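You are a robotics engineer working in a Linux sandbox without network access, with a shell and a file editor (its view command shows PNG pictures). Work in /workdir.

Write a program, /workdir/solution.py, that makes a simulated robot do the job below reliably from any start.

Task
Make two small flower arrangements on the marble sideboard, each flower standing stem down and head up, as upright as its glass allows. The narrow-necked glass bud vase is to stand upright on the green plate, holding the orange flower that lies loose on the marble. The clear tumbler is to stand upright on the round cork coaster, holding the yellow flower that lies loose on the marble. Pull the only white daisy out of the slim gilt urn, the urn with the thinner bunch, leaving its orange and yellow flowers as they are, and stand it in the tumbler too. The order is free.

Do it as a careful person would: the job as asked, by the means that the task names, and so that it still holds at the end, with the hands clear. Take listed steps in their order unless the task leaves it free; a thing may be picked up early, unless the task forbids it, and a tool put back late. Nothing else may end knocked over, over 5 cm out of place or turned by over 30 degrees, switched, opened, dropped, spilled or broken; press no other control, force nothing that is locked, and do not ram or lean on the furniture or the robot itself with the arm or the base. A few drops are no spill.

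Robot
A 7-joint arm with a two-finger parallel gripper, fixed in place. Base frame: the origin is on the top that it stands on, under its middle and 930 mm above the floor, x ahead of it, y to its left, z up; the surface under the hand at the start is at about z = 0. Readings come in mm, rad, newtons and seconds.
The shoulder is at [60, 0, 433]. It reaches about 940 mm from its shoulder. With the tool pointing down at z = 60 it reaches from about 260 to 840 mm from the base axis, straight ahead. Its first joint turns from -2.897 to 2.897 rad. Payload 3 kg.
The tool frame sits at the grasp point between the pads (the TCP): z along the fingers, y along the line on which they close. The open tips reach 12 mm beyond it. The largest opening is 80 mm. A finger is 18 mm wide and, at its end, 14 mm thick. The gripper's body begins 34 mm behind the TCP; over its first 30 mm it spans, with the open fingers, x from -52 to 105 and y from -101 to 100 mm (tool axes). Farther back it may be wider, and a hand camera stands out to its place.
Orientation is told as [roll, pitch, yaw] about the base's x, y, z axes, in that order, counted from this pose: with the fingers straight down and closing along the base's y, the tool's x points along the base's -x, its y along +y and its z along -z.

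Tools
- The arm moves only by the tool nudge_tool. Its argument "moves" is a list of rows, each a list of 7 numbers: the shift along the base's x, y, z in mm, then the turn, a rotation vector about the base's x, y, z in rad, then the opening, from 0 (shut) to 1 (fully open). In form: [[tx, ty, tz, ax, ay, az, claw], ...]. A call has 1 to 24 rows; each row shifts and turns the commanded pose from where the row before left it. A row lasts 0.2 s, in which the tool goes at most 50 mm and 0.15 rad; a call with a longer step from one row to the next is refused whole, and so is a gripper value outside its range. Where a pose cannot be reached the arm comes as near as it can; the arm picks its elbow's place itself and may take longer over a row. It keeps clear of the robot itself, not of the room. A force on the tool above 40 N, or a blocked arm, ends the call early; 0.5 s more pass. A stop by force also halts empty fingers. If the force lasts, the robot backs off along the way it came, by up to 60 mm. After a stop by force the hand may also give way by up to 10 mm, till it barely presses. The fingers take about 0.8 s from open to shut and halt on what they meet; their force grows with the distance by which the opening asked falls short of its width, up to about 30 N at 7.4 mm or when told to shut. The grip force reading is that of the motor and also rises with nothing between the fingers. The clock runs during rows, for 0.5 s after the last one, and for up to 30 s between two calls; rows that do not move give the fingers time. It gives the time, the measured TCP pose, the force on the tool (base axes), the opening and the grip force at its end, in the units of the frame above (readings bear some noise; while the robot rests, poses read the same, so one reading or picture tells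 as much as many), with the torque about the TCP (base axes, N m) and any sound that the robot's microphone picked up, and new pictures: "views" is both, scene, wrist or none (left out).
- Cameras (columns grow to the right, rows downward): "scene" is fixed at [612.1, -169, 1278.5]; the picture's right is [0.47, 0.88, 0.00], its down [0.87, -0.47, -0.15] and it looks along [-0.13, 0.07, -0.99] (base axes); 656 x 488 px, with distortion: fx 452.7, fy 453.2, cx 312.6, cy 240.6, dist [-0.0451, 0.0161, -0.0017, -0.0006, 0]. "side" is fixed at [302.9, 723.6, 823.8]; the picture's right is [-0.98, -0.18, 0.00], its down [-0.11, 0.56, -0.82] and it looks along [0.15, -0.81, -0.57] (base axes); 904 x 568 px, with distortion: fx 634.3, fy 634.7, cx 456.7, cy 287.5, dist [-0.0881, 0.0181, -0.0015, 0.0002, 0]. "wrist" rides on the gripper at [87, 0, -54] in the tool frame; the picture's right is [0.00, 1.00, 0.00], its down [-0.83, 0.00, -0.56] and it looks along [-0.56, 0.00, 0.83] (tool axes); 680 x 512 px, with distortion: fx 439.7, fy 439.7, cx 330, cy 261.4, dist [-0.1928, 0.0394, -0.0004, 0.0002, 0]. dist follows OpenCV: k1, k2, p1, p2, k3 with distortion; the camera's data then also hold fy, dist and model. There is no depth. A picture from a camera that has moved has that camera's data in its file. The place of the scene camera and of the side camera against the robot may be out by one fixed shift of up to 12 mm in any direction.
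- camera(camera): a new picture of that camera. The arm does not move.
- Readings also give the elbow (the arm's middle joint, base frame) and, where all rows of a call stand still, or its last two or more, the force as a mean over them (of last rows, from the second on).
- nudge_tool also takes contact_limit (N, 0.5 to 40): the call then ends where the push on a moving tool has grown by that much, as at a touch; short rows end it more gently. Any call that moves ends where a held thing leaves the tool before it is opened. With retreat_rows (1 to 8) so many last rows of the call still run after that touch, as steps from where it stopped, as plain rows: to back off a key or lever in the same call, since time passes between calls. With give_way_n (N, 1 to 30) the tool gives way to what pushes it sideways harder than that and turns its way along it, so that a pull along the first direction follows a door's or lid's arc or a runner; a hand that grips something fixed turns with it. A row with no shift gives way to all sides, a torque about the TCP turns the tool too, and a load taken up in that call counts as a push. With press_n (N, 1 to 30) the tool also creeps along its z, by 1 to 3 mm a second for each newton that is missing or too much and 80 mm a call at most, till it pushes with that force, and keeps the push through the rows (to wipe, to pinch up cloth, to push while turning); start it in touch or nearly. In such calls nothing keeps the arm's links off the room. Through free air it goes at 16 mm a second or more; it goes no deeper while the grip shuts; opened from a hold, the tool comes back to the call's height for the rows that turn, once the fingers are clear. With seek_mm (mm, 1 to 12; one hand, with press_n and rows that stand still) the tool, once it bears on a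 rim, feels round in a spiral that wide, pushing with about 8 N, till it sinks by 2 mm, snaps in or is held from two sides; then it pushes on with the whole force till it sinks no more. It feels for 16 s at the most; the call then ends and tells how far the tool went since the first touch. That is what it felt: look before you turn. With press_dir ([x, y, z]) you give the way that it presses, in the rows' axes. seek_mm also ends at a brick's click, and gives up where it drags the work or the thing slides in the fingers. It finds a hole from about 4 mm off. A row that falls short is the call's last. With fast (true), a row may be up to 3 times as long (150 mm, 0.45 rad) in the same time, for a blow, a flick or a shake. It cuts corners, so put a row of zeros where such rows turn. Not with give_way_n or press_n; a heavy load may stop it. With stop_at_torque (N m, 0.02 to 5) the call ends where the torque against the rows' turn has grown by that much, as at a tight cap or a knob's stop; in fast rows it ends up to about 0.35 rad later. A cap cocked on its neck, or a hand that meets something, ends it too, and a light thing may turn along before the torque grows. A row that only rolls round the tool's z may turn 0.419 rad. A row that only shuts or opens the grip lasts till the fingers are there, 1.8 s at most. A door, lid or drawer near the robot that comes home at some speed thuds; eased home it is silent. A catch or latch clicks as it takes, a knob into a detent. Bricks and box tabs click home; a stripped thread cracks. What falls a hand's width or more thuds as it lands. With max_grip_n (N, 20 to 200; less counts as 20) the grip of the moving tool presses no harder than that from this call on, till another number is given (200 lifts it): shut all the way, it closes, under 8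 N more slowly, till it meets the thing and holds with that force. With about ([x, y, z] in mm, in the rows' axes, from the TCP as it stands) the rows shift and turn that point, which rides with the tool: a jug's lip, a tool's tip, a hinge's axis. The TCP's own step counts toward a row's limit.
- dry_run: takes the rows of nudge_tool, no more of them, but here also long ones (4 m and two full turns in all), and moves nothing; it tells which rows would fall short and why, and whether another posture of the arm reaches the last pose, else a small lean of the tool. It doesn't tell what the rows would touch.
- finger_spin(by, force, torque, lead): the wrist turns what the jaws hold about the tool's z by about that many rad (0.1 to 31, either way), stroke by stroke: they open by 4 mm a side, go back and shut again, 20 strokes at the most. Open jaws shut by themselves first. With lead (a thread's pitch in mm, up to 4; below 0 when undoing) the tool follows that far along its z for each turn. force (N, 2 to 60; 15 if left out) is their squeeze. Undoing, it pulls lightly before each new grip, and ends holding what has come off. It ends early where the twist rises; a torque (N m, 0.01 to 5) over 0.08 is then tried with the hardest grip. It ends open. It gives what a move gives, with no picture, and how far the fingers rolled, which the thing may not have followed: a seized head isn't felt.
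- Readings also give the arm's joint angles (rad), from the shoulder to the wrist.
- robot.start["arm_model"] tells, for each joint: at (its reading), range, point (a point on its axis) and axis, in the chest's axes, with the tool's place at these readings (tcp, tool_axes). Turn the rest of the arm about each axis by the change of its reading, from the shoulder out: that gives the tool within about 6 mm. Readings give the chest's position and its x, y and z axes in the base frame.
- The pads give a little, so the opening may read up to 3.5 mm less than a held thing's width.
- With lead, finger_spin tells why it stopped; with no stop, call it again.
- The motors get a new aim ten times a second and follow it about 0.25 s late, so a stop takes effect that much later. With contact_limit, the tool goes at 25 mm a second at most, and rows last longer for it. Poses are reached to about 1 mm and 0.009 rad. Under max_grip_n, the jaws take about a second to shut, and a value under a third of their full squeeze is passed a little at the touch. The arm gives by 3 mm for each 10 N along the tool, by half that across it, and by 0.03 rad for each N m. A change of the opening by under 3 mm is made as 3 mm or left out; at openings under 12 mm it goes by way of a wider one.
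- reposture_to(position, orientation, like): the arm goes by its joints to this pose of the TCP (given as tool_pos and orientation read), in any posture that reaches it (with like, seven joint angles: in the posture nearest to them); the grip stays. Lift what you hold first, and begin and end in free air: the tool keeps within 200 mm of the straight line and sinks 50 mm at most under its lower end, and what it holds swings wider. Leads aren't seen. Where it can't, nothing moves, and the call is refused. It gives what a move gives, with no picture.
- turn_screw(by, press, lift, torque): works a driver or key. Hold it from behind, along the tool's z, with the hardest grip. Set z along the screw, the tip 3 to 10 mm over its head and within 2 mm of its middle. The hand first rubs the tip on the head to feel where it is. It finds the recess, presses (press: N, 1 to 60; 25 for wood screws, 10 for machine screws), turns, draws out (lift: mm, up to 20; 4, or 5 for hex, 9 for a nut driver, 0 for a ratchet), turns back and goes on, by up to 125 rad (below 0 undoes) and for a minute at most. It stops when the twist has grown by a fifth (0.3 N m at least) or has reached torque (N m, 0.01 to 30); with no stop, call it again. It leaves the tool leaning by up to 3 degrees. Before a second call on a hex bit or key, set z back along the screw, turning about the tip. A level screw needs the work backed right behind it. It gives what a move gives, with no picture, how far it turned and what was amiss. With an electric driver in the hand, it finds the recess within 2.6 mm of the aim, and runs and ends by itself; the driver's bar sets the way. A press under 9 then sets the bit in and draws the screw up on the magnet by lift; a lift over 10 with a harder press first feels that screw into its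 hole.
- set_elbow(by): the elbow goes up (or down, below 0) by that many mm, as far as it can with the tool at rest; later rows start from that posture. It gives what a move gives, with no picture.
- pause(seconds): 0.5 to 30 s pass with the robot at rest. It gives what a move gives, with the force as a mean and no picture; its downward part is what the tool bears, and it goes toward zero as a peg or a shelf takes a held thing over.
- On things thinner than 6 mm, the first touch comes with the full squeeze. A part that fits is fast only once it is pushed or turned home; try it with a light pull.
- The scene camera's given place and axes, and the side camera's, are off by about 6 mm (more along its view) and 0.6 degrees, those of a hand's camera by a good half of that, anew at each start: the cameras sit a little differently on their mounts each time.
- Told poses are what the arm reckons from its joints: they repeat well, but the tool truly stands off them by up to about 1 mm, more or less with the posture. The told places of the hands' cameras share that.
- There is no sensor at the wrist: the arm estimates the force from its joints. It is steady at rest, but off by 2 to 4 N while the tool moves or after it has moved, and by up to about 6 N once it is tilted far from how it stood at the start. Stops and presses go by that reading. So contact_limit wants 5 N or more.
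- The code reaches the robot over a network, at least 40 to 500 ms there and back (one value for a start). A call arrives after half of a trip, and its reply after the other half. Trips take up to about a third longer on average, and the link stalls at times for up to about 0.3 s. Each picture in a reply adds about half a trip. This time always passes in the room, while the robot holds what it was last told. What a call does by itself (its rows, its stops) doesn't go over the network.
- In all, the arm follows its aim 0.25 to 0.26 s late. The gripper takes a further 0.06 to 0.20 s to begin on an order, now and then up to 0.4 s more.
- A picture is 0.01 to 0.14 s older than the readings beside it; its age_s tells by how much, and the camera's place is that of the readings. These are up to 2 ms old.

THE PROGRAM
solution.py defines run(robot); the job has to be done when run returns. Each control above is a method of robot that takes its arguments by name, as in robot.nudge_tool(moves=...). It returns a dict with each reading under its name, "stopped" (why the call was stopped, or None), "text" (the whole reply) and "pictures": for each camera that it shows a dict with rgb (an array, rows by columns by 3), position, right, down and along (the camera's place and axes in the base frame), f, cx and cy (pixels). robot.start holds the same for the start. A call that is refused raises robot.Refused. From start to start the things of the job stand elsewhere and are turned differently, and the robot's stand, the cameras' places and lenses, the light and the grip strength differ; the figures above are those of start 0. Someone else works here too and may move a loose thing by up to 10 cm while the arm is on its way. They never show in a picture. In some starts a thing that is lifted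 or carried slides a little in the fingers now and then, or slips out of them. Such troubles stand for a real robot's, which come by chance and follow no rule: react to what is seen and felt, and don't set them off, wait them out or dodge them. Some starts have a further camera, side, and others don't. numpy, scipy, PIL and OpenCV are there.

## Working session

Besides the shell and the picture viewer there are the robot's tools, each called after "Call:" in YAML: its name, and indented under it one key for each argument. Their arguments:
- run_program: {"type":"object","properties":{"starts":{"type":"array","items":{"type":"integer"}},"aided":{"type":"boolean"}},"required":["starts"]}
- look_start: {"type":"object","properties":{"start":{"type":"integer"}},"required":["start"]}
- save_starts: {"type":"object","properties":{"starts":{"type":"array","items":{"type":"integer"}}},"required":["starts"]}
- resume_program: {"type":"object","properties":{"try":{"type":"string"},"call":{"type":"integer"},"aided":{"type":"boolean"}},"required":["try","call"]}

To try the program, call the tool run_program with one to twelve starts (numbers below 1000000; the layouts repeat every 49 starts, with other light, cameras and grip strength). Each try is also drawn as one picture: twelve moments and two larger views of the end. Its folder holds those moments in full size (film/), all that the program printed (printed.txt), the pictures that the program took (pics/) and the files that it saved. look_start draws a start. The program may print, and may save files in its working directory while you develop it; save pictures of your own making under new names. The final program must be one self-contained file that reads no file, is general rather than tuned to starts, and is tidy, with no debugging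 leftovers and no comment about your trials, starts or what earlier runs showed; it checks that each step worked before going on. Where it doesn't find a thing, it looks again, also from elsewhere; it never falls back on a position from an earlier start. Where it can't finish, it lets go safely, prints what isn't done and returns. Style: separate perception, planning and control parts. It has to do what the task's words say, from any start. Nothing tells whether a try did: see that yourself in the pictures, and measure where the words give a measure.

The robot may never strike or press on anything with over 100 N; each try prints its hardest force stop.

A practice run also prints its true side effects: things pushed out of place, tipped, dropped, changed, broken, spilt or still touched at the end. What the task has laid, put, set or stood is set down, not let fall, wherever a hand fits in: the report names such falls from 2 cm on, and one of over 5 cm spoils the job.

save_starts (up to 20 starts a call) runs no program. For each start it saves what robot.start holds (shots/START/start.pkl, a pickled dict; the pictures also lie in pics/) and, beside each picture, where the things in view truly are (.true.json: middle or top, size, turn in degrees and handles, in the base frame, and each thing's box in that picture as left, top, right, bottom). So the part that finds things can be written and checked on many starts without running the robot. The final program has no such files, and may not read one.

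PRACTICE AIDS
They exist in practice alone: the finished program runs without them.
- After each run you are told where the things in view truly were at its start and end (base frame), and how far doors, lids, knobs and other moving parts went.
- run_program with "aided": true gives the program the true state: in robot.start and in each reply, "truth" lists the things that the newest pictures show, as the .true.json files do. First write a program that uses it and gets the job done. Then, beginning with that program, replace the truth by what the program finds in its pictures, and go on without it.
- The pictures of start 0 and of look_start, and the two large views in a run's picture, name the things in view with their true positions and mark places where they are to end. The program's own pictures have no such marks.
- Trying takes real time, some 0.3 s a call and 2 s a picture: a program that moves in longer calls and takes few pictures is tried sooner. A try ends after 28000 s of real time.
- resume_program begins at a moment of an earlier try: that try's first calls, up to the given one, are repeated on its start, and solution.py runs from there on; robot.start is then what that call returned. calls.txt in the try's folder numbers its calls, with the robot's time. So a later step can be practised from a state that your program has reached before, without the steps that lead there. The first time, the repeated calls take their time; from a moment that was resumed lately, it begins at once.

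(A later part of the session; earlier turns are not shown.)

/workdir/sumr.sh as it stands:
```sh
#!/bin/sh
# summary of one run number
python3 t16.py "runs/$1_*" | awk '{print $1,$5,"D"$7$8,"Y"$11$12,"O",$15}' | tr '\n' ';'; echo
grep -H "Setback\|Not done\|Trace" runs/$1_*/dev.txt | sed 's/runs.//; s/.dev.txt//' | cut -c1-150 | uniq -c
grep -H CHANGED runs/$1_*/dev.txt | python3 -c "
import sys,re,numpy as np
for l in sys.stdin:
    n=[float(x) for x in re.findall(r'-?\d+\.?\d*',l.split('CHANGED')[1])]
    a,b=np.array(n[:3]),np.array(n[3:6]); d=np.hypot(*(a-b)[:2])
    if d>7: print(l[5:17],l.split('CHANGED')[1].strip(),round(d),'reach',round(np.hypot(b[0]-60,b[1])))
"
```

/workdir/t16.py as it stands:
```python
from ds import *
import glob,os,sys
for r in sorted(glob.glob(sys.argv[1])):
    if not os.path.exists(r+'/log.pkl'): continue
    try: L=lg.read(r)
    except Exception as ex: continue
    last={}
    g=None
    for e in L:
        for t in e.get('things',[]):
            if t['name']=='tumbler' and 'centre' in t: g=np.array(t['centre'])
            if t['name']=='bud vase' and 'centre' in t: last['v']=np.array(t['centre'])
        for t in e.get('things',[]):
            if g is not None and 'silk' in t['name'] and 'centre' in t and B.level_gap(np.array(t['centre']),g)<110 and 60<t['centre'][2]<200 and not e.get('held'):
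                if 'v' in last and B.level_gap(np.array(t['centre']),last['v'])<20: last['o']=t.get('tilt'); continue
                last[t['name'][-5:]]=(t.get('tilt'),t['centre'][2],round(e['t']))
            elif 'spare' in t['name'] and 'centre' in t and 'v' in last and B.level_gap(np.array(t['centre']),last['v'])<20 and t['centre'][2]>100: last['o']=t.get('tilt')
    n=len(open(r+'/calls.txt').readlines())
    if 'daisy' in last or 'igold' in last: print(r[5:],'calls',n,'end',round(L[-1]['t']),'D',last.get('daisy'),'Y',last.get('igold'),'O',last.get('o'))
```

Call:
run_program:
  starts: [30,31,32,33,35,36,37,38,39,40,41,42]
  aided: true

```text
start 30: the program ran to its end; ended at 404 s after 193 calls; force stops 0; side effects: none; picture: runs/037_start30/film.png
truly, at the start (base frame, mm): spare silk marigold middle [328.0, -351.0, 13.0], turned 135.0 degrees; bud vase top [216.0, -552.0, 12.0], turned -85.0 degrees; bud vase middle [216.0, -552.0, 75.0], turned -85.0 degrees; side plate top [476.0, -469.0, 6.0], turned -173.0 degrees; tumbler middle [631.0, -615.0, 46.0], turned 78.0 degrees; coaster top [315.0, -651.0, 6.0], turned 147.0 degrees; silk daisy middle [3.0, -335.0, 319.0], turned 135.0 degrees; tumbler top [631.0, -615.0, 12.0], turned 78.0 degrees; spare silk marigold middle [243.0, -266.0, 13.0], turned 135.0 degrees; silk marigold middle [92.0, -364.0, 289.0], turned 135.0 degrees; silk marigold middle [83.0, -402.0, 288.0], turned 135.0 degrees; silk marigold middle [51.0, -303.0, 278.0], turned 135.0 degrees; silk marigold middle [95.0, -401.0, 251.0], turned 135.0 degrees; silk marigold middle [69.0, -322.0, 251.0], turned 135.0 degrees; silk marigold middle [43.0, -456.0, 282.0], turned 135.0 degrees; silk marigold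 middle [65.0, -434.0, 251.0], turned 135.0 degrees
truly, at the end (base frame, mm): spare silk marigold middle [476.0, -473.0, 133.0], turned -47.0 degrees; bud vase top [476.0, -471.0, 18.0], turned -85.0 degrees; bud vase middle [476.0, -471.0, 81.0], turned -85.0 degrees; side plate top [476.0, -469.0, 6.0], turned -173.0 degrees; tumbler middle [318.0, -647.0, 52.0], turned 54.0 degrees; coaster top [316.0, -650.0, 6.0], turned 147.0 degrees; silk daisy middle [241.0, -655.0, 104.0], turned -123.0 degrees; tumbler top [318.0, -647.0, 18.0], turned 54.0 degrees; spare silk marigold middle [316.0, -611.0, 132.0], turned 0.0 degrees; silk marigold middle [92.0, -364.0, 289.0], turned 135.0 degrees; silk marigold middle [51.0, -303.0, 278.0], turned 135.0 degrees; silk marigold middle [83.0, -402.0, 288.0], turned 135.0 degrees; silk marigold middle [-26.0, -303.0, 287.0], turned 135.0 degrees; silk marigold middle [69.0, -322.0, 251.0], turned 135.0 degrees; silk marigold middle [43.0, -456.0, 282.0], turned 135.0 degrees
truly, parts that move: crystal drop turns from -50 (shut) to 50 (open) degrees: 0 at the start, 0 to 0 on the way, 0 at the end; drawer key turns from 0 (shut) to 90 (open) degrees: -0 at the start, -0 to -0 on the way, -0 at the end; silver drawer slides from 0 (shut) to 400 (open) mm: 0 at the start, 0 to 0 on the way, 0 at the end; silver drawer ring turns from 0 (shut) to 120 (open) degrees: 0 at the start, 0 to 0 on the way, 0 at the end; crystal drop turns from -50 (shut) to 50 (open) degrees: 0 at the start, 0 to 0 on the way, 0 at the end; crystal drop turns from -50 (shut) to 50 (open) degrees: -0 at the start, -0 to -0 on the way, -0 at the end

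start 31: the program ran to its end; ended at 404 s after 181 calls; force stops 0; side effects: none; picture: runs/037_start31/film.png
truly, at the start (base frame, mm): spare silk marigold middle [364.0, -315.0, 13.0], turned 135.0 degrees; bud vase top [299.0, -511.0, 12.0], turned 45.0 degrees; bud vase middle [299.0, -511.0, 75.0], turned 45.0 degrees; side plate top [626.0, -506.0, 6.0], turned -141.0 degrees; tumbler middle [467.0, -702.0, 46.0], turned 156.0 degrees; coaster top [361.0, -624.0, 6.0], turned 57.0 degrees; silk daisy middle [38.0, -299.0, 319.0], turned 135.0 degrees; tumbler top [467.0, -702.0, 12.0], turned 156.0 degrees; spare silk marigold middle [279.0, -230.0, 13.0], turned 135.0 degrees; silk marigold middle [118.0, -367.0, 288.0], turned 135.0 degrees; silk marigold middle [78.0, -421.0, 282.0], turned 135.0 degrees; silk marigold middle [128.0, -329.0, 289.0], turned 135.0 degrees; silk marigold middle [35.0, -434.0, 285.0], turned 135.0 degrees; silk marigold middle [101.0, -398.0, 251.0], turned 135.0 degrees; silk marigold middle [130.0, -365.0, 251.0], turned 135.0 degrees; silk marigold middle [56.0, -437.0, 254.0], turned 135.0 degrees
truly, at the end (base frame, mm): spare silk marigold middle [626.0, -503.0, 133.0], turned 9.0 degrees; bud vase top [625.0, -505.0, 18.0], turned 70.0 degrees; bud vase middle [625.0, -505.0, 81.0], turned 70.0 degrees; side plate top [627.0, -506.0, 6.0], turned -141.0 degrees; tumbler middle [361.0, -620.0, 52.0], turned 155.0 degrees; coaster top [361.0, -623.0, 6.0], turned 57.0 degrees; silk daisy middle [284.0, -619.0, 103.0], turned -135.0 degrees; tumbler top [361.0, -620.0, 18.0], turned 155.0 degrees; spare silk marigold middle [379.0, -589.0, 132.0], turned -30.0 degrees; silk marigold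 middle [128.0, -329.0, 289.0], turned 135.0 degrees; silk marigold middle [118.0, -367.0, 288.0], turned 135.0 degrees; silk marigold middle [87.0, -268.0, 278.0], turned 135.0 degrees; silk marigold middle [9.0, -267.0, 287.0], turned 135.0 degrees; silk marigold middle [78.0, -421.0, 282.0], turned 135.0 degrees; silk marigold middle [104.0, -287.0, 251.0], turned 135.0 degrees; silk marigold middle [35.0, -434.0, 285.0], turned 135.0 degrees
truly, parts that move: crystal drop turns from -50 (shut) to 50 (open) degrees: 0 at the start, 0 to 0 on the way, 0 at the end; drawer key turns from 0 (shut) to 90 (open) degrees: -0 at the start, -0 to -0 on the way, -0 at the end; silver drawer slides from 0 (shut) to 400 (open) mm: 0 at the start, 0 to 0 on the way, 0 at the end; silver drawer ring turns from 0 (shut) to 120 (open) degrees: 0 at the start, 0 to 0 on the way, 0 at the end; candle drawer ring turns from 0 (shut) to 120 (open) degrees: 0 at the start, 0 to 0 on the way, 0 at the end

start 32: the program ran to its end; ended at 435 s after 203 calls; force stops 0; side effects: none; picture: runs/037_start32/film.png
truly, at the start (base frame, mm): spare silk marigold middle [328.0, -280.0, 13.0], turned 135.0 degrees; bud vase top [217.0, -418.0, 12.0], turned -141.0 degrees; bud vase middle [217.0, -418.0, 75.0], turned -141.0 degrees; side plate top [480.0, -378.0, 6.0], turned 95.0 degrees; tumbler middle [505.0, -742.0, 46.0], turned -80.0 degrees; coaster top [293.0, -547.0, 6.0], turned -146.0 degrees; silk daisy middle [3.0, -264.0, 319.0], turned 135.0 degrees; tumbler top [505.0, -742.0, 12.0], turned -80.0 degrees; spare silk marigold middle [243.0, -195.0, 13.0], turned 135.0 degrees; silk marigold middle [83.0, -332.0, 288.0], turned 135.0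 degrees; silk marigold middle [43.0, -386.0, 282.0], turned 135.0 degrees; silk marigold middle [-1.0, -398.0, 285.0], turned 135.0 degrees; silk marigold middle [92.0, -293.0, 289.0], turned 135.0 degrees; silk marigold middle [65.0, -363.0, 251.0], turned 135.0 degrees; silk marigold middle [-56.0, -378.0, 288.0], turned 135.0 degrees; silk marigold middle [21.0, -402.0, 254.0], turned 135.0 degrees
truly, at the end (base frame, mm): spare silk marigold middle [480.0, -375.0, 133.0], turned -50.0 degrees; bud vase top [479.0, -378.0, 18.0], turned -141.0 degrees; bud vase middle [479.0, -378.0, 81.0], turned -141.0 degrees; side plate top [480.0, -378.0, 6.0], turned 95.0 degrees; tumbler middle [294.0, -540.0, 52.0], turned -102.0 degrees; coaster top [293.0, -546.0, 6.0], turned -146.0 degrees; silk daisy middle [219.0, -557.0, 104.0], turned -119.0 degrees; tumbler top [294.0, -540.0, 18.0], turned -102.0 degrees; spare silk marigold middle [302.0, -504.0, 132.0], turned -16.0 degrees; silk marigold middle [92.0, -293.0, 289.0], turned 135.0 degrees; silk marigold middle [83.0, -332.0, 288.0], turned 135.0 degrees; silk marigold middle [51.0, -232.0, 278.0], turned 135.0 degrees; silk marigold middle [43.0, -386.0, 282.0], turned 135.0 degrees; silk marigold middle [-26.0, -232.0, 287.0], turned 135.0 degrees; silk marigold middle [-1.0, -398.0, 285.0], turned 135.0 degrees; silk marigold middle [69.0, -252.0, 251.0], turned 135.0 degrees
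truly, parts that move: drawer key turns from 0 (shut) to 90 (open) degrees: -0 at the start, -0 to -0 on the way, -0 at the end; silver drawer slides from 0 (shut) to 400 (open) mm: 0 at the start, 0 to 0 on the way, 0 at the end; silver drawer ring turns from 0 (shut) to 120 (open) degrees: 0 at the start, 0 to 0 on the way, 0 at the end; candle drawer ring turns from 0 (shut) to 120 (open) degrees: 0 at the start, 0 to 0 on the way, 0 at the end

start 33: the program ran to its end; ended at 512 s after 227 calls; force stops 0; side effects: none; picture: runs/037_start33/film.png
truly, at the start (base frame, mm): spare silk marigold middle [380.0, -16.0, 13.0], turned 180.0 degrees; bud vase top [353.0, -235.0, 12.0], turned -94.0 degrees; bud vase middle [353.0, -235.0, 75.0], turned -94.0 degrees; side plate top [654.0, 60.0, 6.0], turned 29.0 degrees; tumbler middle [852.0, -189.0, 46.0], turned -63.0 degrees; coaster top [617.0, -186.0, 6.0], turned -47.0 degrees; silk daisy middle [138.0, -235.0, 319.0], turned -180.0 degrees; tumbler top [852.0, -189.0, 12.0], turned -63.0 degrees; spare silk marigold middle [260.0, -16.0, 13.0], turned 180.0 degrees; silk marigold middle [223.0, -192.0, 289.0], turned -180.0 degrees; silk marigold middle [243.0, -226.0, 288.0], turned 180.0 degrees; silk marigold middle [150.0, -178.0, 278.0], turned 180.0 degrees; silk marigold middle [176.0, -180.0, 251.0], turned 180.0 degrees; silk marigold middle [250.0, -216.0, 251.0], turned 180.0 degrees
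truly, at the end (base frame, mm): spare silk marigold middle [656.0, 62.0, 133.0], turned 32.0 degrees; bud vase top [654.0, 60.0, 18.0], turned -146.0 degrees; bud vase middle [654.0, 60.0, 81.0], turned -146.0 degrees; side plate top [654.0, 60.0, 6.0], turned 29.0 degrees; tumbler middle [621.0, -183.0, 52.0], turned -88.0 degrees; coaster top [618.0, -184.0, 6.0], turned -47.0 degrees; silk daisy middle [579.0, -250.0, 105.0], turned -75.0 degrees; tumbler top [621.0, -183.0, 18.0], turned -88.0 degrees; spare silk marigold middle [604.0, -150.0, 132.0], turned 24.0 degrees; silk marigold middle [223.0, -192.0, 289.0], turned -180.0 degrees; silk marigold middle [243.0, -226.0, 288.0], turned 180.0 degrees; silk marigold middle [150.0, -178.0, 278.0], turned 180.0 degrees; silk marigold middle [253.0, -293.0, 282.0], turned -180.0 degrees
truly, parts that move: drawer key turns from 0 (shut) to 90 (open) degrees: -0 at the start, -0 to -0 on the way, -0 at the end; silver drawer slides from 0 (shut) to 400 (open) mm: 0 at the start, 0 to 0 on the way, 0 at the end; silver drawer ring turns from 0 (shut) to 120 (open) degrees: 0 at the start, 0 to 0 on the way, 0 at the end

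start 35: the program ran to its end; ended at 347 s after 186 calls; force stops 0; side effects: none; picture: runs/037_start35/film.png
truly, at the start (base frame, mm): spare silk marigold middle [328.0, -351.0, 13.0], turned 135.0 degrees; bud vase top [224.0, -521.0, 12.0], turned -10.0 degrees; bud vase middle [224.0, -521.0, 75.0], turned -10.0 degrees; side plate top [493.0, -435.0, 6.0], turned 164.0 degrees; tumbler middle [542.0, -667.0, 46.0], turned -151.0 degrees; coaster top [315.0, -632.0, 6.0], turned -116.0 degrees; silk daisy middle [3.0, -335.0, 319.0], turned 135.0 degrees; tumbler top [542.0, -667.0, 12.0], turned -151.0 degrees; spare silk marigold middle [243.0, -266.0, 13.0], turned 135.0 degrees; silk marigold middle [92.0, -364.0, 289.0], turned 135.0 degrees; silk marigold middle [83.0, -402.0, 288.0], turned 135.0 degrees; silk marigold middle [51.0, -303.0, 278.0], turned 135.0 degrees; silk marigold middle [43.0, -456.0, 282.0], turned 135.0 degrees; silk marigold middle [69.0, -322.0, 251.0], turned 135.0 degrees; silk marigold middle [95.0, -401.0, 251.0], turned 135.0 degrees; silk marigold middle [-26.0, -303.0, 287.0], turned 135.0 degrees
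truly, at the end (base frame, mm): spare silk marigold middle [494.0, -434.0, 133.0], turned -51.0 degrees; bud vase top [492.0, -436.0, 18.0], turned -10.0 degrees; bud vase middle [492.0, -436.0, 81.0], turned -10.0 degrees; side plate top [493.0, -435.0, 6.0], turned 164.0 degrees; tumbler middle [315.0, -632.0, 52.0], turned -150.0 degrees; coaster top [316.0, -632.0, 6.0], turned -115.0 degrees; silk daisy middle [241.0, -652.0, 104.0], turned -120.0 degrees; tumbler top [315.0, -632.0, 18.0], turned -150.0 degrees; spare silk marigold middle [315.0, -597.0, 132.0], turned 1.0 degrees; silk marigold middle [92.0, -364.0, 289.0], turned 135.0 degrees; silk marigold middle [51.0, -303.0, 278.0], turned 135.0 degrees; silk marigold middle [83.0, -402.0, 288.0], turned 135.0 degrees; silk marigold middle [-26.0, -303.0, 287.0], turned 135.0 degrees; silk marigold middle [69.0, -322.0, 251.0], turned 135.0 degrees; silk marigold middle [43.0, -456.0, 282.0], turned 135.0 degrees
truly, parts that move: drawer key turns from 0 (shut) to 90 (open) degrees: -0 at the start, -0 to -0 on the way, -0 at the end; silver drawer slides from 0 (shut) to 400 (open) mm: 0 at the start, 0 to 0 on the way, 0 at the end; silver drawer ring turns from 0 (shut) to 120 (open) degrees: 0 at the start, 0 to 0 on the way, 0 at the end; crystal drop turns from -50 (shut) to 50 (open) degrees: 0 at the start, 0 to 0 on the way, 0 at the end

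start 36: the program ran to its end; ended at 426 s after 192 calls; force stops 0; side effects: none; picture: runs/037_start36/film.png
truly, at the start (base frame, mm): spare silk marigold middle [328.0, -351.0, 13.0], turned 135.0 degrees; bud vase middle [345.0, -461.0, 75.0], turned 161.0 degrees; side plate top [561.0, -595.0, 6.0], turned -32.0 degrees; tumbler middle [414.0, -709.0, 46.0], turned -133.0 degrees; coaster top [301.0, -629.0, 6.0], turned 144.0 degrees; silk daisy middle [3.0, -335.0, 319.0], turned 135.0 degrees; tumbler top [414.0, -709.0, 12.0], turned -133.0 degrees; spare silk marigold middle [243.0, -266.0, 13.0], turned 135.0 degrees; silk marigold middle [83.0, -402.0, 288.0], turned 135.0 degrees; silk marigold middle [92.0, -364.0, 289.0], turned 135.0 degrees; silk marigold middle [43.0, -456.0, 282.0], turned 135.0 degrees; silk marigold middle [-1.0, -469.0, 285.0], turned 135.0 degrees; silk marigold middle [51.0, -303.0, 278.0], turned 135.0 degrees; silk marigold middle [95.0, -401.0, 251.0], turned 135.0 degrees; silk marigold middle [65.0, -434.0, 251.0], turned 135.0 degrees; silk marigold middle [-56.0, -449.0, 288.0], turned 135.0 degrees
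truly, at the end (base frame, mm): spare silk marigold middle [560.0, -594.0, 133.0], turned -2.0 degrees; bud vase top [562.0, -596.0, 18.0], turned 160.0 degrees; bud vase middle [562.0, -596.0, 81.0], turned 160.0 degrees; side plate top [561.0, -595.0, 6.0], turned -32.0 degrees; tumbler middle [302.0, -626.0, 52.0], turned -158.0 degrees; coaster top [301.0, -628.0, 6.0], turned 144.0 degrees; silk daisy middle [225.0, -621.0, 103.0], turned -135.0 degrees; tumbler top [302.0, -626.0, 18.0], turned -158.0 degrees; spare silk marigold middle [318.0, -595.0, 133.0], turned -32.0 degrees; silk marigold middle [92.0, -364.0, 289.0], turned 135.0 degrees; silk marigold middle [51.0, -303.0, 278.0], turned 135.0 degrees; silk marigold middle [83.0, -402.0, 288.0], turned 135.0 degrees; silk marigold middle [-26.0, -303.0, 287.0], turned 135.0 degrees; silk marigold middle [69.0, -322.0, 251.0], turned 135.0 degrees; silk marigold middle [43.0, -456.0, 282.0], turned 135.0 degrees
truly, parts that move: drawer key turns from 0 (shut) to 90 (open) degrees: -0 at the start, -0 to -0 on the way, -0 at the end

start 37: the program ran to its end; ended at 380 s after 192 calls; force stops 0; side effects: none; picture: runs/037_start37/film.png
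truly, at the start (base frame, mm): spare silk marigold middle [480.0, 34.0, 13.0], turned 180.0 degrees; bud vase top [478.0, -174.0, 12.0], turned -18.0 degrees; bud vase middle [478.0, -174.0, 75.0], turned -18.0 degrees; side plate top [715.0, 98.0, 6.0], turned 57.0 degrees; tumbler middle [911.0, -103.0, 46.0], turned 13.0 degrees; coaster top [672.0, -189.0, 6.0], turned -143.0 degrees; silk daisy middle [238.0, -185.0, 319.0], turned -180.0 degrees; tumbler top [911.0, -103.0, 12.0], turned 13.0 degrees; spare silk marigold middle [360.0, 34.0, 13.0], turned 180.0 degrees; silk marigold middle [323.0, -142.0, 289.0], turned -180.0 degrees; silk marigold middle [343.0, -176.0, 288.0], turned 180.0 degrees; silk marigold middle [250.0, -128.0, 278.0], turned 180.0 degrees; silk marigold middle [353.0, -243.0, 282.0], turned -180.0 degrees; silk marigold middle [350.0, -166.0, 251.0], turned 180.0 degrees; silk marigold middle [276.0, -130.0, 251.0], turned 180.0 degrees; silk marigold middle [331.0, -282.0, 285.0], turned 180.0 degrees
truly, at the end (base frame, mm): spare silk marigold middle [715.0, 100.0, 133.0], turned 44.0 degrees; bud vase top [716.0, 97.0, 18.0], turned 28.0 degrees; bud vase middle [716.0, 97.0, 81.0], turned 28.0 degrees; side plate top [715.0, 98.0, 6.0], turned 57.0 degrees; tumbler middle [673.0, -189.0, 52.0], turned -11.0 degrees; coaster top [672.0, -189.0, 6.0], turned -143.0 degrees; silk daisy middle [616.0, -241.0, 103.0], turned -91.0 degrees; tumbler top [673.0, -189.0, 18.0], turned -11.0 degrees; spare silk marigold middle [647.0, -164.0, 132.0], turned 46.0 degrees; silk marigold middle [323.0, -142.0, 289.0], turned -180.0 degrees; silk marigold middle [343.0, -176.0, 288.0], turned 180.0 degrees; silk marigold middle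 [250.0, -128.0, 278.0], turned 180.0 degrees; silk marigold middle [195.0, -183.0, 287.0], turned -180.0 degrees; silk marigold middle [353.0, -243.0, 282.0], turned -180.0 degrees; silk marigold middle [276.0, -130.0, 251.0], turned 180.0 degrees; silk marigold middle [331.0, -282.0, 285.0], turned 180.0 degrees
truly, parts that move: drawer key turns from 0 (shut) to 90 (open) degrees: -0 at the start, -0 to -0 on the way, -0 at the end; silver drawer slides from 0 (shut) to 400 (open) mm: 0 at the start, 0 to 0 on the way, 0 at the end; silver drawer ring turns from 0 (shut) to 120 (open) degrees: 0 at the start, 0 to 0 on the way, 0 at the end; candle drawer ring turns from 0 (shut) to 120 (open) degrees: 0 at the start, 0 to 0 on the way, 0 at the end

start 38: the program ran to its end; ended at 443 s after 202 calls; force stops 0; side effects: none; picture: runs/037_start38/film.png
truly, at the start (base frame, mm): spare silk marigold middle [328.0, -351.0, 13.0], turned 135.0 degrees; bud vase top [171.0, -462.0, 12.0], turned -160.0 degrees; bud vase middle [171.0, -462.0, 75.0], turned -160.0 degrees; side plate top [626.0, -548.0, 6.0], turned 151.0 degrees; tumbler middle [493.0, -687.0, 46.0], turned 139.0 degrees; coaster top [332.0, -629.0, 6.0], turned 135.0 degrees; silk daisy middle [3.0, -335.0, 319.0], turned 135.0 degrees; tumbler top [493.0, -687.0, 12.0], turned 139.0 degrees; spare silk marigold middle [243.0, -266.0, 13.0], turned 135.0 degrees; silk marigold middle [83.0, -402.0, 288.0], turned 135.0 degrees; silk marigold middle [92.0, -364.0, 289.0], turned 135.0 degrees; silk marigold middle [43.0, -456.0, 282.0], turned 135.0 degrees; silk marigold middle [-1.0, -469.0, 285.0], turned 135.0 degrees; silk marigold middle [-56.0, -449.0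, 288.0], turned 135.0 degrees; silk marigold middle [51.0, -303.0, 278.0], turned 135.0 degrees; silk marigold middle [-82.0, -390.0, 283.0], turned 135.0 degrees
truly, at the end (base frame, mm): spare silk marigold middle [623.0, -549.0, 133.0], turned 12.0 degrees; bud vase top [625.0, -549.0, 18.0], turned -110.0 degrees; bud vase middle [625.0, -549.0, 81.0], turned -110.0 degrees; side plate top [626.0, -548.0, 6.0], turned 151.0 degrees; tumbler middle [335.0, -628.0, 52.0], turned 136.0 degrees; coaster top [333.0, -629.0, 6.0], turned 135.0 degrees; silk daisy middle [283.0, -571.0, 103.0], turned 177.0 degrees; tumbler top [335.0, -628.0, 18.0], turned 136.0 degrees; spare silk marigold middle [360.0, -603.0, 132.0], turned -46.0 degrees; silk marigold middle [92.0, -364.0, 289.0], turned 135.0 degrees; silk marigold middle [51.0, -303.0, 278.0], turned 135.0 degrees; silk marigold middle [83.0, -402.0, 288.0], turned 135.0 degrees; silk marigold middle [-26.0, -303.0, 287.0], turned 135.0 degrees; silk marigold middle [69.0, -322.0, 251.0], turned 135.0 degrees; silk marigold middle [43.0, -456.0, 282.0], turned 135.0 degrees
truly, parts that move: drawer key turns from 0 (shut) to 90 (open) degrees: -0 at the start, -0 to -0 on the way, -0 at the end; silver drawer slides from 0 (shut) to 400 (open) mm: 0 at the start, 0 to 0 on the way, 0 at the end; silver drawer ring turns from 0 (shut) to 120 (open) degrees: 0 at the start, 0 to 0 on the way, 0 at the end; candle drawer ring turns from 0 (shut) to 120 (open) degrees: 0 at the start, 0 to 0 on the way, 0 at the end

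start 39: the program ran to its end; ended at 369 s after 196 calls; force stops 0; side effects: none; picture: runs/037_start39/film.png
truly, at the start (base frame, mm): spare silk marigold middle [328.0, -351.0, 13.0], turned 135.0 degrees; bud vase middle [163.0, -430.0, 75.0], turned -120.0 degrees; side plate top [529.0, -495.0, 6.0], turned 108.0 degrees; tumbler middle [417.0, -714.0, 46.0], turned -151.0 degrees; coaster top [332.0, -629.0, 6.0], turned 135.0 degrees; silk daisy middle [3.0, -335.0, 319.0], turned 135.0 degrees; tumbler top [417.0, -714.0, 12.0], turned -151.0 degrees; spare silk marigold middle [243.0, -266.0, 13.0], turned 135.0 degrees; silk marigold middle [-56.0, -449.0, 288.0], turned 135.0 degrees; silk marigold middle [-82.0, -390.0, 283.0], turned 135.0 degrees; silk marigold middle [-1.0, -469.0, 285.0], turned 135.0 degrees; silk marigold middle [-78.0, -349.0, 281.0], turned 135.0 degrees; silk marigold middle [-26.0, -303.0, 287.0], turned 135.0 degrees; silk marigold middle [43.0, -456.0, 282.0], turned 135.0 degrees; silk marigold middle [83.0, -402.0, 288.0], turned 135.0 degrees; silk marigold middle [-91.0, -403.0, 251.0], turned 135.0 degrees
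truly, at the end (base frame, mm): spare silk marigold middle [529.0, -498.0, 133.0], turned -9.0 degrees; bud vase top [530.0, -496.0, 18.0], turned -95.0 degrees; bud vase middle [530.0, -496.0, 81.0], turned -95.0 degrees; side plate top [529.0, -495.0, 6.0], turned 108.0 degrees; tumbler middle [333.0, -629.0, 52.0], turned -152.0 degrees; coaster top [332.0, -629.0, 6.0], turned 135.0 degrees; silk daisy middle [256.0, -628.0, 103.0], turned -136.0 degrees; tumbler top [333.0, -629.0, 18.0], turned -152.0 degrees; spare silk marigold middle [333.0, -593.0, 133.0], turned 1.0 degrees; silk marigold middle [92.0, -364.0, 289.0], turned 135.0 degrees; silk marigold middle [51.0, -303.0, 278.0], turned 135.0 degrees; silk marigold middle [83.0, -402.0, 288.0], turned 135.0 degrees; silk marigold middle [-26.0, -303.0, 287.0], turned 135.0 degrees; silk marigold middle [69.0, -322.0, 251.0], turned 135.0 degrees; silk marigold middle [43.0, -456.0, 282.0], turned 135.0 degrees
truly, parts that move: drawer key turns from 0 (shut) to 90 (open) degrees: -0 at the start, -0 to -0 on the way, -0 at the end

start 40: the program ran to its end; ended at 247 s after 134 calls; force stops 0; side effects: none; picture: runs/037_start40/film.png
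truly, at the start (base frame, mm): spare silk marigold middle [380.0, -16.0, 13.0], turned 180.0 degrees; bud vase top [486.0, -43.0, 12.0], turned -151.0 degrees; bud vase middle [486.0, -43.0, 75.0], turned -151.0 degrees; side plate top [756.0, 33.0, 6.0], turned -1.0 degrees; tumbler middle [855.0, -130.0, 46.0], turned 20.0 degrees; coaster top [588.0, -235.0, 6.0], turned 77.0 degrees; silk daisy middle [138.0, -235.0, 319.0], turned -180.0 degrees; tumbler top [855.0, -130.0, 12.0], turned 20.0 degrees; spare silk marigold middle [260.0, -16.0, 13.0], turned 180.0 degrees
truly, at the end (base frame, mm): spare silk marigold middle [755.0, 34.0, 133.0], turned 149.0 degrees; bud vase top [754.0, 32.0, 18.0], turned -151.0 degrees; bud vase middle [754.0, 32.0, 81.0], turned -151.0 degrees; side plate top [756.0, 33.0, 6.0], turned -1.0 degrees; tumbler middle [855.0, -130.0, 46.0], turned 20.0 degrees; coaster top [588.0, -235.0, 6.0], turned 77.0 degrees; silk daisy middle [138.0, -235.0, 319.0], turned -180.0 degrees; tumbler top [855.0, -130.0, 12.0], turned 20.0 degrees; spare silk marigold middle [260.0, -16.0, 13.0], turned 180.0 degrees; silk marigold middle [223.0, -192.0, 289.0], turned -180.0 degrees; silk marigold middle [243.0, -226.0, 288.0], turned 180.0 degrees; silk marigold middle [150.0, -178.0, 278.0], turned 180.0 degrees; silk marigold middle [253.0, -293.0, 282.0], turned -180.0 degrees
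truly, parts that move: silver drawer slides from 0 (shut) to 400 (open) mm: 0 at the start, 0 to 0 on the way, 0 at the end; silver drawer ring turns from 0 (shut) to 120 (open) degrees: 0 at the start, 0 to 0 on the way, 0 at the end; drawer key turns from 0 (shut) to 90 (open) degrees: -0 at the start, -0 to -0 on the way, -0 at the end

start 41: the program ran to its end; ended at 374 s after 190 calls; force stops 0; side effects: none; picture: runs/037_start41/film.png
truly, at the start (base frame, mm): spare silk marigold middle [328.0, -351.0, 13.0], turned 135.0 degrees; bud vase top [174.0, -461.0, 12.0], turned 176.0 degrees; bud vase middle [174.0, -461.0, 75.0], turned 176.0 degrees; side plate top [486.0, -530.0, 6.0], turned 141.0 degrees; tumbler middle [555.0, -706.0, 46.0], turned -142.0 degrees; coaster top [243.0, -566.0, 6.0], turned 149.0 degrees; silk daisy middle [3.0, -335.0, 319.0], turned 135.0 degrees; tumbler top [555.0, -706.0, 12.0], turned -142.0 degrees; spare silk marigold middle [243.0, -266.0, 13.0], turned 135.0 degrees
truly, at the end (base frame, mm): spare silk marigold middle [486.0, -527.0, 133.0], turned 1.0 degrees; bud vase top [485.0, -529.0, 18.0], turned 97.0 degrees; bud vase middle [485.0, -529.0, 81.0], turned 97.0 degrees; side plate top [486.0, -530.0, 6.0], turned 141.0 degrees; tumbler middle [243.0, -566.0, 52.0], turned -33.0 degrees; coaster top [244.0, -566.0, 6.0], turned 150.0 degrees; silk daisy middle [255.0, -642.0, 103.0], turned -31.0 degrees; tumbler top [243.0, -566.0, 18.0], turned -33.0 degrees; spare silk marigold middle [270.0, -541.0, 132.0], turned -44.0 degrees; silk marigold middle [92.0, -364.0, 289.0], turned 135.0 degrees; silk marigold middle [51.0, -303.0, 278.0], turned 135.0 degrees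; silk marigold middle [83.0, -402.0, 288.0], turned 135.0 degrees; silk marigold middle [-26.0, -303.0, 287.0], turned 135.0 degrees; silk marigold middle [69.0, -322.0, 251.0], turned 135.0 degrees; silk marigold middle [43.0, -456.0, 282.0], turned 135.0 degrees
truly, parts that move: silver drawer slides from 0 (shut) to 400 (open) mm: 0 at the start, 0 to 0 on the way, 0 at the end; drawer key turns from 0 (shut) to 90 (open) degrees: -0 at the start, -0 to -0 on the way, -0 at the end; silver drawer ring turns from 0 (shut) to 120 (open) degrees: 0 at the start, 0 to 0 on the way, 0 at the end

start 42: the program ran to its end; ended at 463 s after 215 calls; force stops 0; side effects: none; picture: runs/037_start42/film.png
truly, at the start (base frame, mm): spare silk marigold middle [380.0, -16.0, 13.0], turned 180.0 degrees; bud vase top [373.0, -205.0, 12.0], turned -27.0 degrees; bud vase middle [373.0, -205.0, 75.0], turned -27.0 degrees; side plate top [564.0, 15.0, 6.0], turned 5.0 degrees; tumbler middle [851.0, -180.0, 46.0], turned 81.0 degrees; coaster top [562.0, -180.0, 6.0], turned 0.0 degrees; silk daisy middle [138.0, -235.0, 319.0], turned -180.0 degrees; tumbler top [851.0, -180.0, 12.0], turned 81.0 degrees; spare silk marigold middle [260.0, -16.0, 13.0], turned 180.0 degrees; silk marigold middle [243.0, -226.0, 288.0], turned 180.0 degrees; silk marigold middle [223.0, -192.0, 289.0], turned -180.0 degrees; silk marigold middle [253.0, -292.0, 282.0], turned -180.0 degrees; silk marigold middle [250.0, -216.0, 251.0], turned 180.0 degrees; silk marigold middle [253.0, -261.0, 251.0], turned -180.0 degrees; silk marigold middle [231.0, -332.0, 285.0], turned 180.0 degrees; silk marigold middle [150.0, -178.0, 278.0], turned 180.0 degrees
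truly, at the end (base frame, mm): spare silk marigold middle [565.0, 11.0, 133.0], turned 11.0 degrees; bud vase top [564.0, 13.0, 18.0], turned -27.0 degrees; bud vase middle [564.0, 13.0, 81.0], turned -27.0 degrees; side plate top [564.0, 15.0, 6.0], turned 5.0 degrees; tumbler middle [562.0, -180.0, 52.0], turned 58.0 degrees; coaster top [562.0, -180.0, 6.0], turned 0.0 degrees; silk daisy middle [521.0, -245.0, 103.0], turned -74.0 degrees; tumbler top [562.0, -180.0, 18.0], turned 58.0 degrees; spare silk marigold middle [536.0, -154.0, 132.0], turned 37.0 degrees; silk marigold middle [223.0, -192.0, 289.0], turned -180.0 degrees; silk marigold middle [243.0, -226.0, 288.0], turned 180.0 degrees; silk marigold middle [150.0, -178.0, 278.0], turned 180.0 degrees; silk marigold middle [253.0, -292.0, 282.0], turned -180.0 degrees
truly, parts that move: drawer key turns from 0 (shut) to 90 (open) degrees: -0 at the start, -0 to -0 on the way, -0 at the end; silver drawer slides from 0 (shut) to 400 (open) mm: 0 at the start, 0 to 0 on the way, 0 at the end; silver drawer ring turns from 0 (shut) to 120 (open) degrees: 0 at the start, 0 to 0 on the way, 0 at the end
```

```bash
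cd /workdir; ./sumr.sh 037; head -60 runs/037_start40/dev.txt | cut -c1-180; tail -30 runs/037_start40/dev.txt | cut -c1-180
```

```text
037_start30 397 D(39,104.0, Y(3,132.0, O 2;037_start31 396 D(40,103.0, Y(3,132.0, O 2;037_start32 425 D(39,104.0, Y(3,132.0, O 2;037_start33 492 D(41,105.0, Y(4,132.0, O 2;037_start35 341 D(39,104.0, Y(3,132.0, O 2;037_start36 419 D(40,103.0, Y(3,133.0, O 2;037_start37 373 D(39,103.0, Y(3,132.0, O 3;037_start38 436 D(40,103.0, Y(3,132.0, O 2;037_start39 362 D(40,103.0, Y(3,133.0, O 2;037_start41 367 D(39,103.0, Y(3,132.0, O 2;037_start42 448 D(40,103.0, Y(3,132.0, O 4;
      1 037_start38:Setback: the tumbler has moved.
      5 037_start40:Setback: no way was found to take the tumbler.
      1 037_start40:Not done: the tumbler does not stand upright on the cork coaster; the white daisy does not stand upright in the tumbler; the yellow flower
037_start38/ tumbler [ 493. -687.   46.] -> [ 439. -754.   46.] 0 86 reach 844
   [0 __init__<__init__] t 1 open 80.0
search  t 1 cpu 1 mount [0. 0. 0. 0. 0. 0.]
   [1 surveys<search] t 12 open 80.0
   [2 surveys<search] t 13 open 80.0
   [3 surveys<search] t 15 open 80.0
      spot green plate False [757.8  29.2  -0. ] err [ 1.8 -3.8]
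      spot cork coaster True [ 588.6 -237.9    0. ] err [ 0.6 -2.9]
      spot bud vase True [484.3 -45.4  -0. ] err [-1.7 -2.4]
      spot tumbler False [ 852.4 -133.4    0. ] err [-2.6 -3.4]
      match white daisy slim urn 3 0.29 0.69 tilt 0.9 tip [-10.4   9.    0. ] true tilt 1 off [ 18.7 -19.5 -20.5]
      match yellow flower tumbler 3 0.19 0.00 tilt 35.3 tip [ 22.9 -22.3   0. ] 
      match orange flower bud vase 3 0.18 0.00 tilt 12.6 tip [24.8 -3.2  0. ] 
      match orange flower None 3 0.64 0.62 tilt 84.8 tip [ 378.8 -130.9    2.5] true tilt 85 off [-0.9 -0.8 -0.2]
      match yellow flower None 3 0.66 0.00 tilt 84.8 tip [260.4  84.6   2.5] 
   [4 look<surveys] t 22 open 80.0
   [5 look<surveys] t 28 open 80.0
      match yellow flower tumbler 2 0.00 0.00 tilt 20.7 tip [17.4  5.8  0. ] 
      match yellow flower None 2 0.82 0.65 tilt 84.8 tip [ 259.8 -130.7    2.5] true tilt 85 off [ 0.3 -0.7 -0.2]
pick_glass bud vase t 28 cpu 6 mount [-0.9  0.6 -0.8 -0.  -0.1 -0. ]
   [6 look<locate] t 34 open 63.9
      spot green plate True [755.4  32.5  -0. ] err [-0.6 -0.5]
   [7 look<locate] t 39 open 63.9
      spot bud vase True [485.4 -43.4  -0. ] err [-0.6 -0.4]
   [8 look<locate] t 45 open 63.9
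      spot bud vase True [485.2 -43.3  -0. ] err [-0.8 -0.3]
   [9 pick_glass] t 48 open 63.9
      spot bud vase True [485.2 -43.2  -0. ] err [-0.8 -0.2]
   [10 pick_glass] t 52 open 63.9
      spot bud vase True [485.1 -43.2  -0. ] err [-0.9 -0.2]
place_glass bud vase t 56 cpu 7 mount [ 0.6 -0.  -0.6  0.1 -0.1 -0.2]
   [11 place_glass] t 62 open 22.6
      true in hand [-18.3  -0.5  62.4] tilt 0
      lies_still True
      touch True short 21.9 stopped in row 13: the force on the tool changed by as much as was asked; the commanded pose now lies on the row's line, as far along as the tool got [-
   [12 lower_glass<place_glass] t 70 open 64.2
      spot bud vase True [753.1  31.6   6. ] err [-0.9 -0.4]
pick_glass tumbler t 70 cpu 7 mount [ 0.6 -0.  -0.6  0.1 -0.1 -0.2]
   [13 look<locate] t 80 open 36.3
      spot cork coaster True [ 587.3 -235.3    0. ] err [-0.7 -0.3]
   [14 look<locate] t 86 open 36.3
      spot tumbler True [ 853.6 -130.3    0. ] err [-1.4 -0.3]
Setback: no way was found to take the tumbler.
pick_glass tumbler t 86 cpu 10 mount [ 0.5 -0.1 -0.8  0.1 -0.1 -0.2]
   [15 look<locate] t 91 open 36.3
      spot cork coaster True [ 587.3 -235.3    0. ] err [-0.7 -0.3]
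   [16 look<locate] t 95 open 36.3
      spot tumbler True [ 853.7 -130.3    0. ] err [-1.3 -0.3]
Setback: no way was found to take the tumbler.
pick_glass tumbler t 95 cpu 12 mount [ 0.5 -0.1 -0.8  0.1 -0.1 -0.2]
   [17 look<locate] t 99 open 36.3
      spot cork coaster True [ 587.3 -235.3    0. ] err [-0.7 -0.3]
   [18 look<locate] t 104 open 36.3
      spot tumbler True [ 853.8 -130.4    0. ] err [-1.2 -0.4]
Setback: no way was found to take the tumbler.
pick_glass tumbler t 104 cpu 14 mount [ 0.5 -0.1 -0.9  0.1 -0.1 -0.2]
   [19 look<locate] t 108 open 36.3
      spot cork coaster True [ 587.3 -235.3    0. ] err [-0.7 -0.3]
   [20 look<locate] t 111 open 36.3
      spot tumbler True [ 853.8 -130.4    0. ] err [-1.2 -0.4]
Setback: no way was found to take the tumbler.
      spot bud vase True [753.2  31.6   6. ] err [-0.8 -0.4]
   [30 follow_flower<approach_glass] t 174 open 1.6
      track [ 0.2  0.1 -2.7  0.  -1.9] 0.40 tilt 81.4 true tilt 82 off [0.3 0.8 0. ]
   [31 follow_flower<approach_glass] t 187 open 1.6
      track [ 0.3 -0.1 -2.8  0.  -1.1] 0.40 tilt 0.1 true tilt 0 off [-0.5 -0.1 -0.1]
   [32 follow_flower<steer] t 197 open 1.2
      track [ 0.3 -0.1 -2.7  0.  -0.3] 0.43 tilt 0.1 true tilt 0 off [-0.  -0.1  0.1]
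   [33 follow_flower<steer] t 200 open 1.6
      track [ 0.3 -0.1 -2.8  0.  -2.7] 0.43 tilt 0.1 true tilt 0 off [-0.4 -0.3  1.1]
      touch True short 14.0 stopped in row 9: the force on the tool changed by as much as was asked; the commanded pose now lies on the row's line, as far along as the tool got [-3
   [34 follow_flower<seat_flower] t 205 open 1.6
      track [ 0.1 -0.  -2.9  0.  -1.5] 0.43 tilt 0.4 true tilt 0 off [-0.6 -0.6  0.3]
inspect bud vase t 212 cpu 29 mount [ 0.5 -0.2 -1.2  0.1 -0.1 -0.2]
   [35 look<locate] t 215 open 79.7
      spot bud vase True [752.6  31.1   6. ] err [-1.4 -0.9]
   [36 look<locate] t 222 open 79.7
      spot bud vase True [752.7  31.3   6. ] err [-1.3 -0.7]
      spot green plate True [755.   32.1   0. ] err [-1.  -0.9]
      spot green plate True [754.8  32.    0. ] err [-1.2 -1. ]
      match orange flower bud vase 2 0.67 0.89 tilt 2.2 tip [-0.6 -1.1  0. ] true tilt 2 off [-0.4 -0.2 -0.6]
inspect tumbler t 222 cpu 30 mount [ 0.5 -0.2 -1.2  0.1 -0.1 -0.2]
   [37 look<locate] t 228 open 79.7
      spot tumbler True [ 853.9 -130.3    0. ] err [-1.1 -0.3]
      begin a place to look from cost 2.9 posture off 0.01
   [38 look<locate] t 238 open 79.7
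      spot tumbler True [ 854.1 -130.2    0. ] err [-0.9 -0.2]
go_to_lookout  t 238 cpu 30 mount [ 0.6 -0.1 -1.2  0.1 -0.1 -0.2]
      begin a lookout cost 0.6 posture off 0.30
Not done: the tumbler does not stand upright on the cork coaster; the white daisy does not stand upright in the tumbler; the yellow flower does not stand upright in the tumbler.
END t 247.3
```

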